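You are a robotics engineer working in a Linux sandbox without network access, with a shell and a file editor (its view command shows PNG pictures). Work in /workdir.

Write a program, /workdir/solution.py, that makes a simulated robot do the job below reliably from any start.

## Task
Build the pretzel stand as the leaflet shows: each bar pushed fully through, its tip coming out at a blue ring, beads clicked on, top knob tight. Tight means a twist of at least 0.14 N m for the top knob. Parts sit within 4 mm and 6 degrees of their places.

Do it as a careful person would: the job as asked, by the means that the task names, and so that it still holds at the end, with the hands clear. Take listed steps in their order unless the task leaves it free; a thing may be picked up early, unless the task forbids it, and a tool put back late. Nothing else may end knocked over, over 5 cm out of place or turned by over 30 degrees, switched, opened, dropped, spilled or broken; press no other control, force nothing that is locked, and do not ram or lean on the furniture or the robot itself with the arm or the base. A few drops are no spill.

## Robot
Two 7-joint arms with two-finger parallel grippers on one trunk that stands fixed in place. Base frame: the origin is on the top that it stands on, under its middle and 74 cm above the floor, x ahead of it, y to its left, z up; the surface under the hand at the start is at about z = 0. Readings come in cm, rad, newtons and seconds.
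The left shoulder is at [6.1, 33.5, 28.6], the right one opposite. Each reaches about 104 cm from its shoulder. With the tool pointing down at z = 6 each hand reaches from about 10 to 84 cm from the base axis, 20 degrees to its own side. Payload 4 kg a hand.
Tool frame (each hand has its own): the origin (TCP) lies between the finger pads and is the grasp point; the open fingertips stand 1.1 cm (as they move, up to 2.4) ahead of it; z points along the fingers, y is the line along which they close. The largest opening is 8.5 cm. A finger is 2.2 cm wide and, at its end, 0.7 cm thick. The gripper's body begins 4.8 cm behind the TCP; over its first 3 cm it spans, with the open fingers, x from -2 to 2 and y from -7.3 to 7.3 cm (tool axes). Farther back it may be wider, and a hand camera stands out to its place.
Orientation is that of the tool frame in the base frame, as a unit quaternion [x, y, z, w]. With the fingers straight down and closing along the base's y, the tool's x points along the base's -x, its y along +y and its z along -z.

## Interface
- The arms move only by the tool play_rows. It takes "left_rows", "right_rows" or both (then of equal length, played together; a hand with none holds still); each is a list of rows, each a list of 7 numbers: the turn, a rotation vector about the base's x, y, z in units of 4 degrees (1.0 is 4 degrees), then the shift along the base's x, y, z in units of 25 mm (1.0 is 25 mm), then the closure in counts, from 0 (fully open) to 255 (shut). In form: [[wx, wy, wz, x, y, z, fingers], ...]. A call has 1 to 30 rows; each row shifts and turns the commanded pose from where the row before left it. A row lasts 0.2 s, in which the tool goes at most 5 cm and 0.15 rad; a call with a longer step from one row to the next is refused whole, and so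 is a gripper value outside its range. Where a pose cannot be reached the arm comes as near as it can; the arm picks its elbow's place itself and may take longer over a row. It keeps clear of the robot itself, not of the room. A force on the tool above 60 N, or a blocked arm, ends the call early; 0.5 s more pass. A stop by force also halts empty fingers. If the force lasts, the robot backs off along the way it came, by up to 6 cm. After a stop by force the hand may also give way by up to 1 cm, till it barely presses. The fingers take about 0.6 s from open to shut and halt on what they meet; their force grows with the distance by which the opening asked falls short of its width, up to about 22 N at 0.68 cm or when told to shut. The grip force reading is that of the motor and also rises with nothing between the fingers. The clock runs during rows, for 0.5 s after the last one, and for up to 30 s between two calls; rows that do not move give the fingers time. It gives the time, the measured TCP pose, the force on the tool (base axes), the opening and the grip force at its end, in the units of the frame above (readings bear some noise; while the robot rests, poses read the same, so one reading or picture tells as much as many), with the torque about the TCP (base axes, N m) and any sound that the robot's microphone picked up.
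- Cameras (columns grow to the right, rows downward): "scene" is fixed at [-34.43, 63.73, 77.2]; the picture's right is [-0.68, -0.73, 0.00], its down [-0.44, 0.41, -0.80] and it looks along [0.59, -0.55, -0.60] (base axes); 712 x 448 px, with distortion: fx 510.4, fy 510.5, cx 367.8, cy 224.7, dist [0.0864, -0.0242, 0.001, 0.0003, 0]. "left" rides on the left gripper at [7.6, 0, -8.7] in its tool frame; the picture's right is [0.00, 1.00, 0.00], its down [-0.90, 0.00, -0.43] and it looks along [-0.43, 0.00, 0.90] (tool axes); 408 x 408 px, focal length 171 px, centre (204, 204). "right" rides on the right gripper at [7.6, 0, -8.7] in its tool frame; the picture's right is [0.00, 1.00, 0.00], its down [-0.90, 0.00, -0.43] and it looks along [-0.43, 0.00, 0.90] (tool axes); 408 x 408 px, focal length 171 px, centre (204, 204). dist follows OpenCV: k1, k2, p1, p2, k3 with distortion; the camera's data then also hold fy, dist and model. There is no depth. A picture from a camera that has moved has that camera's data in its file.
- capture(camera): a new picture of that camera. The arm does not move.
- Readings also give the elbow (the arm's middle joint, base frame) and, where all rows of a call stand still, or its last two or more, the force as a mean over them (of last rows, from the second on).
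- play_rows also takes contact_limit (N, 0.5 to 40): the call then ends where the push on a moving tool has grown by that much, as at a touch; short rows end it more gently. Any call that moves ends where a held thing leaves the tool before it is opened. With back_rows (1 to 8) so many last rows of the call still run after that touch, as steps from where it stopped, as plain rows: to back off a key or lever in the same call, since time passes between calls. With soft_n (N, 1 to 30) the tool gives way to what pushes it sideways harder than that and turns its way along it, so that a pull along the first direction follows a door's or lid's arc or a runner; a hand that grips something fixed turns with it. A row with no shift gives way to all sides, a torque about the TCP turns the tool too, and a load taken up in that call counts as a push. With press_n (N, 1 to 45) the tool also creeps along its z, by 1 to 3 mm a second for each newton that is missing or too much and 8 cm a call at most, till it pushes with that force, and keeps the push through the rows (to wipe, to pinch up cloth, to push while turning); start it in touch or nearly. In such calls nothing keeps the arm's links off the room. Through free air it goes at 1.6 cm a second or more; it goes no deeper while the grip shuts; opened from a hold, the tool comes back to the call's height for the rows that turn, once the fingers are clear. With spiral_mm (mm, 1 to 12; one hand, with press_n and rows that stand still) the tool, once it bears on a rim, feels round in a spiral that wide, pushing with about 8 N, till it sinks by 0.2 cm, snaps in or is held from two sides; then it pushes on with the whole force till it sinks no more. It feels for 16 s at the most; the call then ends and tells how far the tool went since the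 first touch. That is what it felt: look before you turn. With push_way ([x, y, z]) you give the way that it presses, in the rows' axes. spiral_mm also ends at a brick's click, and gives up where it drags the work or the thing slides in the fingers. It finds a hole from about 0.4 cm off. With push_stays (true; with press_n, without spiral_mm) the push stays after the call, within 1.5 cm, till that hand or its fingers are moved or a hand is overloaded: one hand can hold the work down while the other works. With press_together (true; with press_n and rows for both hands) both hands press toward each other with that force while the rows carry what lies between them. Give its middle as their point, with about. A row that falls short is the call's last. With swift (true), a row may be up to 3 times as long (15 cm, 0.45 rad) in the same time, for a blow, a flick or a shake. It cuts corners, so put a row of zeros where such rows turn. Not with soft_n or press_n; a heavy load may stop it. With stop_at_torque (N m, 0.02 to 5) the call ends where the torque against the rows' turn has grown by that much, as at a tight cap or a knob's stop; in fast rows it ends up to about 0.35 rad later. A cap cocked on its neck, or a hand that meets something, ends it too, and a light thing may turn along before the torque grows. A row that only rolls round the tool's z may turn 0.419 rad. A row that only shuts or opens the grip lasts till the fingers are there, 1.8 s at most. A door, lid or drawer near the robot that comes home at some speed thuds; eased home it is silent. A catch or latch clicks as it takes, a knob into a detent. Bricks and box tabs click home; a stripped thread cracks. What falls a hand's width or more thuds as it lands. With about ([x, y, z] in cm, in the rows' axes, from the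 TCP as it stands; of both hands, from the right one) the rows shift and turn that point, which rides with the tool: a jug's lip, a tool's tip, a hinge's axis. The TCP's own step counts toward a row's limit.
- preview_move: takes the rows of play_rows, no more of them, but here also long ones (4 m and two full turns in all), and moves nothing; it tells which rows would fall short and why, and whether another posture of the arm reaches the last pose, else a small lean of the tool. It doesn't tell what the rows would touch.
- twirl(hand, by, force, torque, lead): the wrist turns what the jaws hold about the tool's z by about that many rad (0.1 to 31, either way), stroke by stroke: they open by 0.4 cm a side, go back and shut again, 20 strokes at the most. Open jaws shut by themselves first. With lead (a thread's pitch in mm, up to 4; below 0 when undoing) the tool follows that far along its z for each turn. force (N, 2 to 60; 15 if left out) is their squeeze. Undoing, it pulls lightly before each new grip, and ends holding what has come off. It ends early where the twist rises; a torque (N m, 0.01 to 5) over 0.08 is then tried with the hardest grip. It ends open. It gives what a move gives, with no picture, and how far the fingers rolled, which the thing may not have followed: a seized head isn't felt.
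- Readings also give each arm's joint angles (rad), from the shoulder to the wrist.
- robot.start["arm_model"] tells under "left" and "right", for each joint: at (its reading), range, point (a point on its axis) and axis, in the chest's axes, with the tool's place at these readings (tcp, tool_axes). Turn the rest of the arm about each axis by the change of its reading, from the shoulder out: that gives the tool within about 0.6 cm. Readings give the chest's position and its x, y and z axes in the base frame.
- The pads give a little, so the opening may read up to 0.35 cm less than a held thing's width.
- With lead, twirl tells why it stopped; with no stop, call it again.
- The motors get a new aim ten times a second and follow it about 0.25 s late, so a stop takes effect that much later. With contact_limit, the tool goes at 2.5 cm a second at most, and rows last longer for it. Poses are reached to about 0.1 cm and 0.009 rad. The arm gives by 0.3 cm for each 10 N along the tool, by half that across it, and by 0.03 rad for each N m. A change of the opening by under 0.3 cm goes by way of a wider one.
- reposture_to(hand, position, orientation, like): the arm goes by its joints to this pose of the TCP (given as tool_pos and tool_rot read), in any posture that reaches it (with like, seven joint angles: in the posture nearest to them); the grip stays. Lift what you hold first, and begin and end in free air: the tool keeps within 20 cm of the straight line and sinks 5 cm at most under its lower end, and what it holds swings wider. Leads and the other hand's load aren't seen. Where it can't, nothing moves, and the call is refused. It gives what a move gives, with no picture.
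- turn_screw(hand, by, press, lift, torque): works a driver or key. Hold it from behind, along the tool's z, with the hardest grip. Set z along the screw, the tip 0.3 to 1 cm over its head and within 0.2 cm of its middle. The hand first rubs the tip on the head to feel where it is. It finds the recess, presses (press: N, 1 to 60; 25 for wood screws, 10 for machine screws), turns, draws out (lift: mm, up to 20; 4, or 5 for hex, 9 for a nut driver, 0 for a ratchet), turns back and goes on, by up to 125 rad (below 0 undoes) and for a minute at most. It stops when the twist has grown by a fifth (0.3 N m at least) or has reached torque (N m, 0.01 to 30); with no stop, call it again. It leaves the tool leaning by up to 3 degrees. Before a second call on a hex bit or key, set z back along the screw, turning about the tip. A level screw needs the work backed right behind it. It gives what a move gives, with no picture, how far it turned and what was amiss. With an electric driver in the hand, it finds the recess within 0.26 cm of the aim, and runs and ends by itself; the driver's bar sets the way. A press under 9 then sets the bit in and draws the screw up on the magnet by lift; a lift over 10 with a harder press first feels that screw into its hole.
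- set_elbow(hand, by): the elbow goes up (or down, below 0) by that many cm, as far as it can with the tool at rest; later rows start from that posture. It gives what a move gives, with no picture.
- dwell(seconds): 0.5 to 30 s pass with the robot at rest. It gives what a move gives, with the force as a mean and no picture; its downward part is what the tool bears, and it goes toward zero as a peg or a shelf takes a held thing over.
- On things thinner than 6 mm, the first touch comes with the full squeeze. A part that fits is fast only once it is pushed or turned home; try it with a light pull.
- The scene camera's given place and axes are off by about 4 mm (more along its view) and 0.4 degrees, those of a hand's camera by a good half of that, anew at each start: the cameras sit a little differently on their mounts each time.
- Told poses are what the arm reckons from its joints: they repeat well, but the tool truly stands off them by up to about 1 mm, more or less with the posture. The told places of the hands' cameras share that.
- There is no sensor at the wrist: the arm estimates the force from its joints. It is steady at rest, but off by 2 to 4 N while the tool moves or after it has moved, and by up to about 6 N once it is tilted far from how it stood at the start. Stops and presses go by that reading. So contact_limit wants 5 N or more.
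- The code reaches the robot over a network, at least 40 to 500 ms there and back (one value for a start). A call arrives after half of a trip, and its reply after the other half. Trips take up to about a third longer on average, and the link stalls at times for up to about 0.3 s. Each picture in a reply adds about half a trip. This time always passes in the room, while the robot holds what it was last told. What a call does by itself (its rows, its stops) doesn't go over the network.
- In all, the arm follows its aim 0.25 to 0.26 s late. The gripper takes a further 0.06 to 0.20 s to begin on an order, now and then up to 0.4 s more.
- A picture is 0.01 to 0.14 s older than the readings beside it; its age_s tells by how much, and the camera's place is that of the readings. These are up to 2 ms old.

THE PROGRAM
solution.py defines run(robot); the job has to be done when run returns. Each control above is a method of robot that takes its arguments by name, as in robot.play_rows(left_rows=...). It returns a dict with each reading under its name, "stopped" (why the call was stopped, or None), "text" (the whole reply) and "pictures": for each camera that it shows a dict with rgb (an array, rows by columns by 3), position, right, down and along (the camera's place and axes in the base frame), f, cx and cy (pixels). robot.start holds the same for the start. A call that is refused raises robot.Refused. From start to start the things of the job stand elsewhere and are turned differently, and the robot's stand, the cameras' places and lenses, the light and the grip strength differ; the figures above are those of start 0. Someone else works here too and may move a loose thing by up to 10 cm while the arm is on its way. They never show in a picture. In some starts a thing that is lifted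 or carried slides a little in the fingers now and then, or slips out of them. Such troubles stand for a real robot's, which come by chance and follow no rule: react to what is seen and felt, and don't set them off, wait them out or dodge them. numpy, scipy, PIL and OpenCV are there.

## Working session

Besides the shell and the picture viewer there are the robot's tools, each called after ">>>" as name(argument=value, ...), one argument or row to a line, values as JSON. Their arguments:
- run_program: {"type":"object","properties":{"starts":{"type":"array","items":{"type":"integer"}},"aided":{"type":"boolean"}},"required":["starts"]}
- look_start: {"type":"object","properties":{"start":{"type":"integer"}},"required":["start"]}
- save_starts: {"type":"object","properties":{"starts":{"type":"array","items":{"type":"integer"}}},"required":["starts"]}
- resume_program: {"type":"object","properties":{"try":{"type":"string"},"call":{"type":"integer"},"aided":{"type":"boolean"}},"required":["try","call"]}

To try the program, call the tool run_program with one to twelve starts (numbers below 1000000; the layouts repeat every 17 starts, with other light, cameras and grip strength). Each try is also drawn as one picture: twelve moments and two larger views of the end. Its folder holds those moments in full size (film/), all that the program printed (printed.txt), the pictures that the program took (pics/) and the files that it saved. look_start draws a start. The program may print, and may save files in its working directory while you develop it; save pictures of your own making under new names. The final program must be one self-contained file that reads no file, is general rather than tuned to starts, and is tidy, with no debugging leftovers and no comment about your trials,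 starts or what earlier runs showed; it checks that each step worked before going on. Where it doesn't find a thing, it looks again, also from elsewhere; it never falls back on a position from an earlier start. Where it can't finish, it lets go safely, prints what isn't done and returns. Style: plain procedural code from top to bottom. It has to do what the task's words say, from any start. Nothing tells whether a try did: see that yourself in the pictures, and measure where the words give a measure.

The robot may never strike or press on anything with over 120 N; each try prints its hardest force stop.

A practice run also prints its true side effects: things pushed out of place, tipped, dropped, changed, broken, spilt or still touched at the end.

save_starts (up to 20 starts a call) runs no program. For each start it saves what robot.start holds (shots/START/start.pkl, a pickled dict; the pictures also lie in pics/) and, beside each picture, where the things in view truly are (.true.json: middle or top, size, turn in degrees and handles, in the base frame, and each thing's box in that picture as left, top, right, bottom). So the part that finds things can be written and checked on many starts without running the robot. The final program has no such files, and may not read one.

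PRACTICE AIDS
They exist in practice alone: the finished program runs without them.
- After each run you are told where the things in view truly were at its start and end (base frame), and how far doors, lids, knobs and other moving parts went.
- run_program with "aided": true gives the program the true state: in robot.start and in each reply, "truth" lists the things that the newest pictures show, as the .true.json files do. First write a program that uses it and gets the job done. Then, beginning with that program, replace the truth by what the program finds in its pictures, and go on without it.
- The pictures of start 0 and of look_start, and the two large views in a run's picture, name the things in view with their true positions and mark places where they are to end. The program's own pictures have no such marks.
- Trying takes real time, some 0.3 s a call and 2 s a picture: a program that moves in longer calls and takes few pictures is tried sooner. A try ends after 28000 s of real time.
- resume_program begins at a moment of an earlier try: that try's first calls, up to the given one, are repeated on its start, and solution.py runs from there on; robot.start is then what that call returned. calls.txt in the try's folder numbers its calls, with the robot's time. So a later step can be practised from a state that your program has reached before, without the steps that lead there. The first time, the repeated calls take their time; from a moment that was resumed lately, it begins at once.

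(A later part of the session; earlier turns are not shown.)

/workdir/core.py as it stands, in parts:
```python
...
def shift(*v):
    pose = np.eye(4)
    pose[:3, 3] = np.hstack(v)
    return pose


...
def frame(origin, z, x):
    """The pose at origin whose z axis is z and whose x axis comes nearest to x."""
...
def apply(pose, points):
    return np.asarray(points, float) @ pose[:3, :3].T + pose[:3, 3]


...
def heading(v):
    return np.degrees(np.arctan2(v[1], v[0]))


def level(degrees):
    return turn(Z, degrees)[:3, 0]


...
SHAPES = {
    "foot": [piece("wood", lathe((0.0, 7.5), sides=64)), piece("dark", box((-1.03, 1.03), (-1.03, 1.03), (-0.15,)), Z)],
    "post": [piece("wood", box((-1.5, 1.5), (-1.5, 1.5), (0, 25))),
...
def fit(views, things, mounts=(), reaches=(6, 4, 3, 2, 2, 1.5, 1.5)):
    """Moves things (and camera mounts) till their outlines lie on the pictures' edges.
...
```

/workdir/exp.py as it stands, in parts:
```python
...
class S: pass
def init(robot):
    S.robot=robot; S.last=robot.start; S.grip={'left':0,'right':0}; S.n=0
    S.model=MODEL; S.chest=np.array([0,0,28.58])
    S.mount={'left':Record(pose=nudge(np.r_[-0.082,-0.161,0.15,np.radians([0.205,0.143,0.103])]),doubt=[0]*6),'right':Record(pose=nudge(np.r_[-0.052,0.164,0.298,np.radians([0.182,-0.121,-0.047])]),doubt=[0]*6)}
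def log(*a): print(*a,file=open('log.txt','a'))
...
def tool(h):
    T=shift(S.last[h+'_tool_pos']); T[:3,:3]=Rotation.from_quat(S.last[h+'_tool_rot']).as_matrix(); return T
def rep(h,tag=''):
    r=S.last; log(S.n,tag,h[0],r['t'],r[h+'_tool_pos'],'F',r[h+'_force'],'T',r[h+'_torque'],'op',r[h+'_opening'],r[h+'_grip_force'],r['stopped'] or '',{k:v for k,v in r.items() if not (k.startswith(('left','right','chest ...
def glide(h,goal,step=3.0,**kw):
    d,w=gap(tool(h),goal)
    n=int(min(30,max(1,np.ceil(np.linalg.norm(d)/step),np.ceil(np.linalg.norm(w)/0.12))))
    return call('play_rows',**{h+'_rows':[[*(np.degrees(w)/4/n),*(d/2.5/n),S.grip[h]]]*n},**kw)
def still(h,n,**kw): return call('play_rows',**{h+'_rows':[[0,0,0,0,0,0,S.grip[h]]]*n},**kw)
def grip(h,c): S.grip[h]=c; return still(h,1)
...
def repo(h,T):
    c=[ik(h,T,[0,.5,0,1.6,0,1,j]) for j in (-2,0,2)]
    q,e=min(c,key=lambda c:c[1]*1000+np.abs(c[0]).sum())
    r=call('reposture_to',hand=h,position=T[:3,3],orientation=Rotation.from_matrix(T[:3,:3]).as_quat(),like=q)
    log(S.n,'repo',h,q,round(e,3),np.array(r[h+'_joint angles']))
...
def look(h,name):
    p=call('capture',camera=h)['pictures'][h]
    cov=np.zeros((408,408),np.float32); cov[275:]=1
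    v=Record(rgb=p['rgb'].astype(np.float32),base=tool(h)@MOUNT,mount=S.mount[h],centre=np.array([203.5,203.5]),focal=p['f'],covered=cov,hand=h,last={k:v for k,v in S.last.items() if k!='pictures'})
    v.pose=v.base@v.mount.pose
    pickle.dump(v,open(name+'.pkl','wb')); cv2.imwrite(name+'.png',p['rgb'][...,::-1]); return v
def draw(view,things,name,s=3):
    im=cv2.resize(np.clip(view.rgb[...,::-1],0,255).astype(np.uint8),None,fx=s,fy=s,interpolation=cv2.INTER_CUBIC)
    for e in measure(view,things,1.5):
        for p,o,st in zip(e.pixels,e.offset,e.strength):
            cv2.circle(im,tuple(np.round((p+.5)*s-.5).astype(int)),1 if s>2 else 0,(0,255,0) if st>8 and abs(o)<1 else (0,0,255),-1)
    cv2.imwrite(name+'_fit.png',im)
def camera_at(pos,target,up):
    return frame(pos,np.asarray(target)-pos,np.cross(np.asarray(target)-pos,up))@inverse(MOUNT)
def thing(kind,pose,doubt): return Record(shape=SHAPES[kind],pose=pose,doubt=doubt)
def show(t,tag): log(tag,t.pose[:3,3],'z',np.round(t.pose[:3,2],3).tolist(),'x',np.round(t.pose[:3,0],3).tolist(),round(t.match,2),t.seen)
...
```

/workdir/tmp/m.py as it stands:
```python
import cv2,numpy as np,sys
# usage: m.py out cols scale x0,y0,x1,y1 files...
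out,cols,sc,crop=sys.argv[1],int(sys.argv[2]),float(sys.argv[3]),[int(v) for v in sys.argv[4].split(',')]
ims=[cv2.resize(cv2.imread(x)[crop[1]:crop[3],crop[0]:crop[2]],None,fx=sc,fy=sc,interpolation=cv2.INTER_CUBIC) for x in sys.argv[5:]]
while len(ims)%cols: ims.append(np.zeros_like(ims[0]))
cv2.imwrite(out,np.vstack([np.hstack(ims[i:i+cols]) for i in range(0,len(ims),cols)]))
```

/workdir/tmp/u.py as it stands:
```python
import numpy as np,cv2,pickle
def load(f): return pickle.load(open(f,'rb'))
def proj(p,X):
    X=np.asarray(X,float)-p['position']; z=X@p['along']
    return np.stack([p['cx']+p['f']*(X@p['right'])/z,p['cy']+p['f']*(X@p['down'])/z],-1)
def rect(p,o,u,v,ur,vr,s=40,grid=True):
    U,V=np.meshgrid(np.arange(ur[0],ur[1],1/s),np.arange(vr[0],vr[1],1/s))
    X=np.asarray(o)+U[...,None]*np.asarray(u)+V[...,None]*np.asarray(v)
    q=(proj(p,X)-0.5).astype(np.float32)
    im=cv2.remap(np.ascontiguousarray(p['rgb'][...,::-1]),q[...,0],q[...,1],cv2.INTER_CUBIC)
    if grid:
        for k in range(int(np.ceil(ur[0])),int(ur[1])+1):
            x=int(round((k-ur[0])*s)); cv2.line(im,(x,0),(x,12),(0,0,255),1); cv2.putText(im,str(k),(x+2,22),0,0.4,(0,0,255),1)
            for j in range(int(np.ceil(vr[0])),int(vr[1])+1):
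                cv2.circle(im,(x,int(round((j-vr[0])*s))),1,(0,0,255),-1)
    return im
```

View /workdir/tmp/a.png

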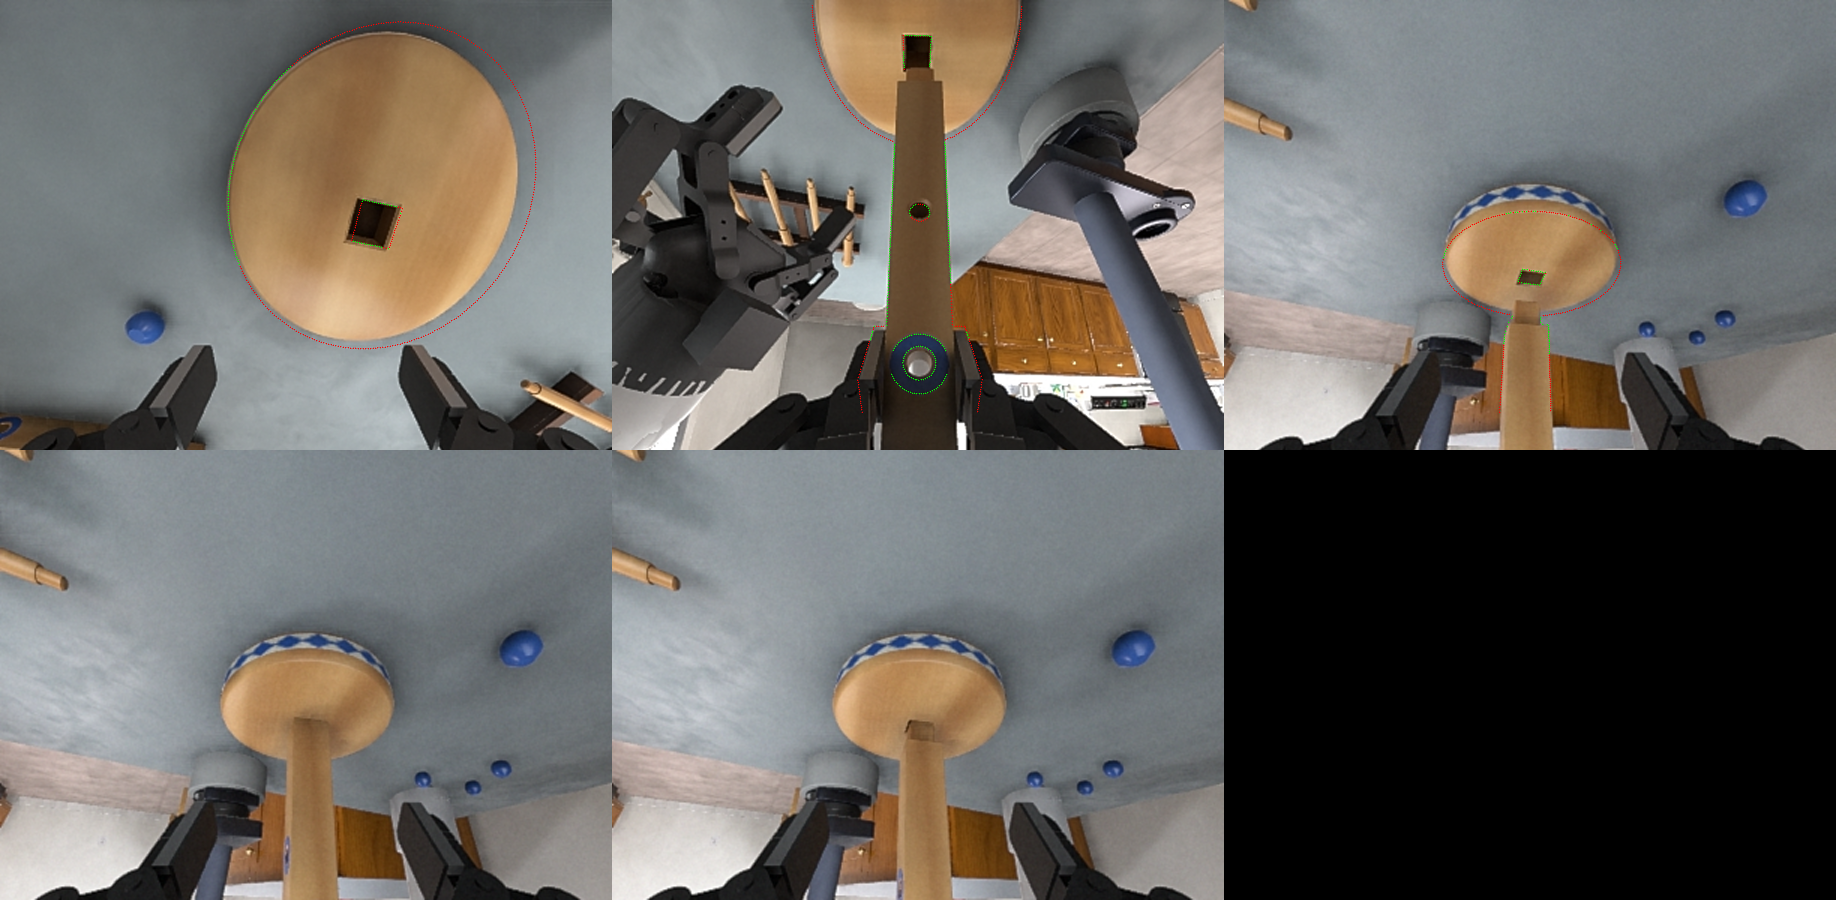

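```bash
cd /workdir; sed -i 's/lathe((0.0, 7.5), sides=64)/lathe((0.0, 7.0), (-0.4, 7.2), sides=64)/' core.py; cat > e2.py <<'E'
def run(robot):
    init(robot); h='right'; S.grip[h]=255
    P=frame([17.8,-1.75,3],Z,level(-72))
    grip(h,100); glide(h,tool(h)@shift(0,0,-8))
    # hard press on the top
    repo(h,P@frame([-0.9,0,32],-Z,-Y)); grip(h,255)
    glide(h,P@frame([-1.2,0,27.6],-Z,-Y)); still(h,5,press_n=10); rep(h,'top10'); still(h,5,press_n=44); rep(h,'top44'); log(S.last['text'][-150:])
    glide(h,P@frame([-1.2,0,32],-Z,-Y)); grip(h,100)
    G=frame([1.3,0,6],[-1,0,-1],[1,0,1])
    repo(h,P@G@shift(0,0,-12)); glide(h,P@G); grip(h,255); rep(h,'low')
    glide(h,shift(0,0,1)@P@G); rep(h,'pull'); look('left','pull'); glide(h,shift(0,0,0.03)@P@G); rep(h)
    repo('left',frame([36,36,40],-Z,X))
    for k in (1,2,3):
        glide(h,shift(6.2*k,1.2*k,0.03)@P@G,1.0); rep(h,'drag')
    P=shift(18.6,3.6,0)@P
    grip(h,100); glide(h,tool(h)@shift(0,0,-10)); glide(h,shift(0,0,20)@tool(h))
    G=frame([0,0,24.5],-Z,X)
    repo(h,P@G@shift(0,0,-6))
    repo('left',camera_at(np.array([36,24,25]),[36.4,1.8,18],-Z))
    post=thing('post',P,[.5,.5,0,.1,.1,5]); vs=[look('left','st1L'),look(h,'st1R')]; fit(vs,[post]); show(post,'post'); draw(vs[0],[post],'st1L')
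    P=post.pose
    glide(h,P@G); grip(h,255); rep(h,'top')
    for k in range(3):
        glide(h,frame(P[:3,3],Z,level(heading(P[:3,0])+(90-heading(P[:3,0]))*(k+1)/3))@G); rep(h,'turn')
    grip(h,100); glide(h,tool(h)@shift(0,0,-6))
    post=thing('post',frame(P[:3,3],Z,Y),[.5,.5,0,.1,.1,5]); vs=[look('left','st2L')]; fit(vs,[post]); show(post,'post'); draw(vs[0],[post],'st2L')
    # pictures of the right hand and of the rest
    repo(h,frame([36,-8,42],[0,1,-.01],Z)); grip(h,160)
    repo('left',camera_at(np.array([36,20,42]),[36,-8,42],-Z)); look('left','handA')
    repo(h,frame([36,-2,42],[0,0,-1],X)); 
    repo('left',camera_at(np.array([38,26,50]),[38,-2,52],-Z)); look('left','handB')
    repo(h,frame([40,-25,42],[0,0,-1],X))
    repo('left',frame([34,27,8],-Z,-X)); look('left','rest0')
    repo('left',frame([34,33,8],-Z,-X)); look('left','rest1')
    repo('left',frame([34,21,8],-Z,-X)); look('left','rest2')
E
cat core.py exp.py e2.py > solution.py
```

```text
(no output)
```

>>> resume_program(
  try="runs/007_start0",
  call=27,
  aided=true,
)

```text
start 0: the program crashed; ended at 80 s after 9 calls; force stops 0; side effects: none; picture: runs/008_start0/film.png
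truly, at the start (base frame, cm): round foot middle [17.7, -1.7, 1.5], turned -162.0 degrees; square post middle [47.1, -15.6, 1.5], turned -71.0 degrees; hanging bar middle [20.7, 25.3, 2.0], turned -177.0 degrees; hanging bar middle [25.7, 25.5, 2.0], turned 3.0 degrees; hanging bar middle [30.9, 25.8, 2.0], turned 3.0 degrees; hanging bar middle [36.1, 26.0, 2.0], turned 3.0 degrees; end bead middle [31.1, -10.7, 1.1], turned 108.0 degrees; end bead middle [20.5, -30.7, 1.1], turned 48.0 degrees; end bead middle [12.7, -24.9, 1.1], turned 81.0 degrees; end bead middle [14.6, -34.6, 1.1], turned -177.0 degrees; top knob middle [35.6, -31.7, 1.8], turned -75.0 degrees; leaflet middle [56.2, 36.7, 13.3], turned -91.0 degrees; bar rest middle [28.4, 26.1, 1.0], turned -87.0 degrees
truly, at the end (base frame, cm): round foot middle [17.7, -1.7, 1.5], turned -162.0 degrees; square post middle [17.8, -1.7, 14.9], turned 108.0 degrees; hanging bar middle [20.7, 25.3, 2.0], turned -177.0 degrees; hanging bar middle [25.7, 25.5, 2.0], turned 3.0 degrees; hanging bar middle [30.9, 25.8, 2.0], turned 3.0 degrees; hanging bar middle [36.1, 26.0, 2.0], turned 3.0 degrees; end bead middle [31.1, -10.7, 1.1], turned 108.0 degrees; end bead middle [20.5, -30.7, 1.1], turned 48.0 degrees; end bead middle [12.7, -24.9, 1.1], turned 81.0 degrees; end bead middle [14.6, -34.6, 1.1], turned -177.0 degrees; top knob middle [35.6, -31.7, 1.8], turned -75.0 degrees; bar rest middle [28.4, 26.1, 1.0], turned -87.0 degrees
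Traceback (most recent call last):
  File "solution.py", line 313, in run
    repo(h,P@G@shift(0,0,-12)); glide(h,P@G); grip(h,255); rep(h,'low')
    ~~~~^^^^^^^^^^^^^^^^^^^^^^
  File "solution.py", line 280, in repo
    c=[ik(h,T,[0,.5,0,1.6,0,1,j]) for j in (-2,0,2)]
       ~~^^^^^^^^^^^^^^^^^^^^^^^^
  File "solution.py", line 273, in ik
    P,A,t,r=chain(h,q); e=np.r_[(T[:3,3]-t)/30,Rotation.from_matrix(T[:3,:3]@r.T).as_rotvec()]
                                               ~~~~~~~~~~~~~~~~~~~~^^^^^^^^^^^^^^
  File "scipy/spatial/transform/_rotation.pyx", line 1143, in scipy.spatial.transform._rotation.Rotation.from_matrix
ValueError: Non-positive determinant (left-handed or null coordinate frame) in rotation matrix 0: [[-0.1  -0.2   0.21]
 [ 0.31  0.61 -0.66]
 [-0.32 -0.64  0.69]].
```

```bash
cd /workdir; R=$(ls -d runs/*|tail -1); cut -c1-200 $R/log.txt | grep -v '^left_\|^right_\|^chest\|repo'; python3 tmp/m.py tmp/a.png 3 1.4 0,0,408,330 $R/pull.png $R/st2L.png $R/handA.png $R/handB.png $R/rest0.png $R/rest2.png
```

```text
6 top10 r 75.5 [17.43, -0.52, 30.7] F [-1.6, -1.6, 10.3] T [0.1, -0.16, 0.04] op 0.0 16.6  
7 top44 r 77.2 [17.52, -0.29, 30.71] F [-2.4, -3.4, 45.4] T [-0.25, -0.28, 0.0] op 0.0 16.1  
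rn about the tool's z of: [5.236, -0.873][ WARN:0@0.017] global loadsave.cpp:275 findDecoder imread_('runs/008_start0/pull.png'): can't open/read file: check file path/integrity
Traceback (most recent call last):
  File "/workdir/tmp/m.py", line 4, in <module>
    ims=[cv2.resize(cv2.imread(x)[crop[1]:crop[3],crop[0]:crop[2]],None,fx=sc,fy=sc,interpolation=cv2.INTER_CUBIC) for x in sys.argv[5:]]
                    ~~~~~~~~~~~~~^^^^^^^^^^^^^^^^^^^^^^^^^^^^^^^^^
TypeError: 'NoneType' object is not subscriptable
```

View /workdir/tmp/a.png

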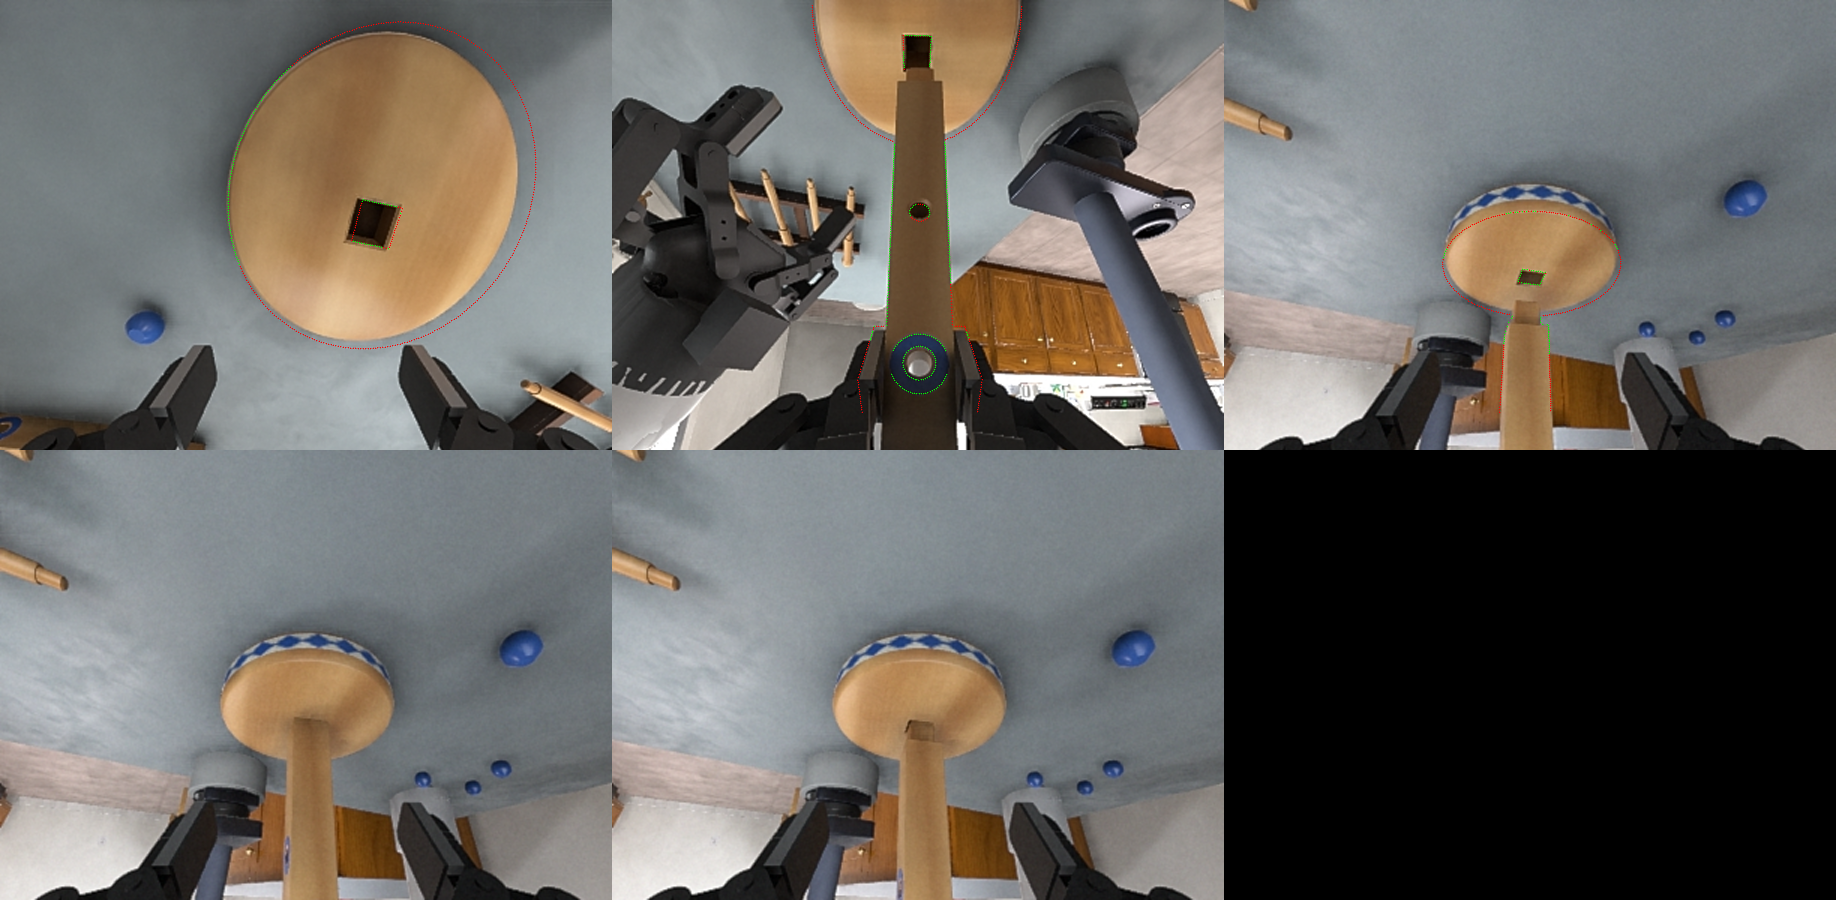

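```bash
cd /workdir; sed -i 's/G=frame(\[1.3,0,6\],\[-1,0,-1\],\[1,0,1\])/G=frame([1.3,0,6],[-1,0,-1],[1,0,-1])/' e2.py; cat core.py exp.py e2.py > solution.py
```

```text
(no output)
```

>>> resume_program(
  try="runs/007_start0",
  call=27,
  aided=true,
)

```text
start 0: the program ran to its end; ended at 214 s after 48 calls; force stops 0; side effects: none; picture: runs/009_start0/film.png
truly, at the start (base frame, cm): round foot middle [17.7, -1.7, 1.5], turned -162.0 degrees; square post middle [47.1, -15.6, 1.5], turned -71.0 degrees; hanging bar middle [20.7, 25.3, 2.0], turned -177.0 degrees; hanging bar middle [25.7, 25.5, 2.0], turned 3.0 degrees; hanging bar middle [30.9, 25.8, 2.0], turned 3.0 degrees; hanging bar middle [36.1, 26.0, 2.0], turned 3.0 degrees; end bead middle [31.1, -10.7, 1.1], turned 108.0 degrees; end bead middle [20.5, -30.7, 1.1], turned 48.0 degrees; end bead middle [12.7, -24.9, 1.1], turned 81.0 degrees; end bead middle [14.6, -34.6, 1.1], turned -177.0 degrees; top knob middle [35.6, -31.7, 1.8], turned -75.0 degrees; leaflet middle [56.2, 36.7, 13.3], turned -91.0 degrees; bar rest middle [28.4, 26.1, 1.0], turned -87.0 degrees
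truly, at the end (base frame, cm): round foot middle [17.7, -1.7, 1.5], turned -162.0 degrees; square post middle [17.8, -1.7, 14.9], turned 108.0 degrees; hanging bar middle [20.7, 25.3, 2.0], turned -177.0 degrees; hanging bar middle [25.7, 25.5, 2.0], turned 3.0 degrees; hanging bar middle [30.9, 25.8, 2.0], turned 3.0 degrees; hanging bar middle [36.1, 26.0, 2.0], turned 3.0 degrees; end bead middle [31.1, -10.7, 1.1], turned 108.0 degrees; end bead middle [20.5, -30.7, 1.1], turned 48.0 degrees; end bead middle [12.7, -24.9, 1.1], turned 81.0 degrees; end bead middle [14.6, -34.6, 1.1], turned -177.0 degrees; top knob middle [35.6, -31.7, 1.8], turned -75.0 degrees; bar rest middle [28.4, 26.1, 1.0], turned -87.0 degrees; leaflet middle [56.2, 36.7, 13.3], turned -91.0 degrees
```

```bash
cd /workdir; R=$(ls -d runs/*|tail -1); cut -c1-200 $R/log.txt | grep -v '^left_\|^right_\|^chest\|repo'; python3 tmp/m.py tmp/a.png 3 1.4 0,0,408,330 $R/pull.png $R/st2L.png $R/handA.png $R/handB.png $R/rest0.png $R/rest2.png
```

```text
6 top10 r 75.6 [17.43, -0.51, 30.71] F [-1.5, -0.9, 8.4] T [0.11, -0.17, 0.03] op 0.0 16.8  
7 top44 r 77.3 [17.49, -0.28, 30.71] F [-2.3, -3.2, 43.9] T [-0.27, -0.29, 0.02] op 0.0 16.2  
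rn about the tool's z of: [5.236, -0.873]
12 low r 91.8 [20.52, -9.43, 15.85] F [-2.2, 0.5, 1.5] T [-0.41, -0.57, 0.01] op 0.0 16.2  
13 pull r 92.8 [20.43, -8.51, 15.17] F [-1.2, 2.4, 3.3] T [-0.72, -0.58, 0.15] op 0.0 15.9  
15  r 94.1 [20.35, -7.97, 14.62] F [-1.6, 1.2, 3.4] T [-0.64, -0.64, 0.13] op 0.0 16.4  
17 drag r 100.2 [24.33, -1.67, 8.99] F [-2.4, 0.2, 1.3] T [-0.36, -0.7, -0.06] op 0.0 15.7  
18 drag r 102.4 [30.67, -0.69, 9.13] F [-1.2, 0.0, 2.4] T [-0.54, -0.46, 0.1] op 0.0 16.1  
19 drag r 104.5 [36.85, 0.72, 8.99] F [-2.1, 0.0, 0.6] T [-0.27, -0.54, -0.12] op 0.0 16.1  
post [36.68  2.55  3.  ] z [0.0, 0.0, 1.0] x [0.123, -0.992, 0.0] 0.05 512
28 top r 126.3 [36.67, 2.6, 27.46] F [-2.4, 1.0, 2.0] T [-0.03, -0.4, -0.14] op 0.0 16.6  
29 turn r 128.9 [36.66, 2.52, 27.41] F [-1.5, -1.6, 1.2] T [0.34, -0.23, -0.09] op 0.0 16.4  
30 turn r 131.4 [36.62, 2.5, 27.55] F [0.3, -0.8, 2.0] T [0.31, -0.08, -0.01] op 0.0 16.3  
31 turn r 134.0 [36.81, 2.55, 27.5] F [-3.8, -1.4, 0.8] T [0.24, -0.51, -0.04] op 0.0 16.5  
post [36.86  2.54  3.  ] z [0.0, -0.0, 1.0] x [0.008, 1.0, 0.0] 0.01 343
```

```bash
cd /workdir; R=runs/009_start0; grep repo $R/log.txt | sed -n 2,2p; cat > tmp/r.py <<'E'
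import sys; sys.path.insert(0,'tmp'); sys.path.insert(0,'.')
from u import *
from core import *
def P(n):
    v=pickle.load(open(f'runs/009_start0/{n}.pkl','rb')); T=v.pose
    r=v.last; H=shift(r['right_tool_pos']); H[:3,:3]=Rotation.from_quat(r['right_tool_rot']).as_matrix()
    return dict(position=T[:3,3],right=T[:3,0],down=T[:3,1],along=T[:3,2],f=v.focal,cx=204,cy=204,rgb=np.clip(v.rgb*1.3,0,255).astype(np.uint8)),H
p,H=P('handA'); a=rect(p,apply(H,[0,0,-10]),H[:3,0],H[:3,1],(-12,14),(-10,10),24)
p,H=P('handB'); b=rect(p,H[:3,3],H[:3,0],H[:3,2],(-12,14),(-30,4),24)
ims=[]
u=level(93); v=level(3)
for n in ('rest0','rest1','rest2'):
    p,H=P(n); ims.append(rect(p,[28.4,26.1,1.0],u,v,(-8,8),(-3,8.3),24))
c=np.vstack(ims)
h=max(x.shape[0] for x in (a,b,c))
cv2.imwrite('tmp/a.png',np.hstack([np.pad(x,((0,h-x.shape[0]),(0,0),(0,0))) for x in (a,b,c)]))
E
python3 tmp/r.py
```

```text
10 repo right [-2.16 -1.01 -1.38  2.48 -0.89  1.99  0.25] 0.039 [-2.17 -0.98 -1.41  2.51 -0.91  1.96  0.23]
```

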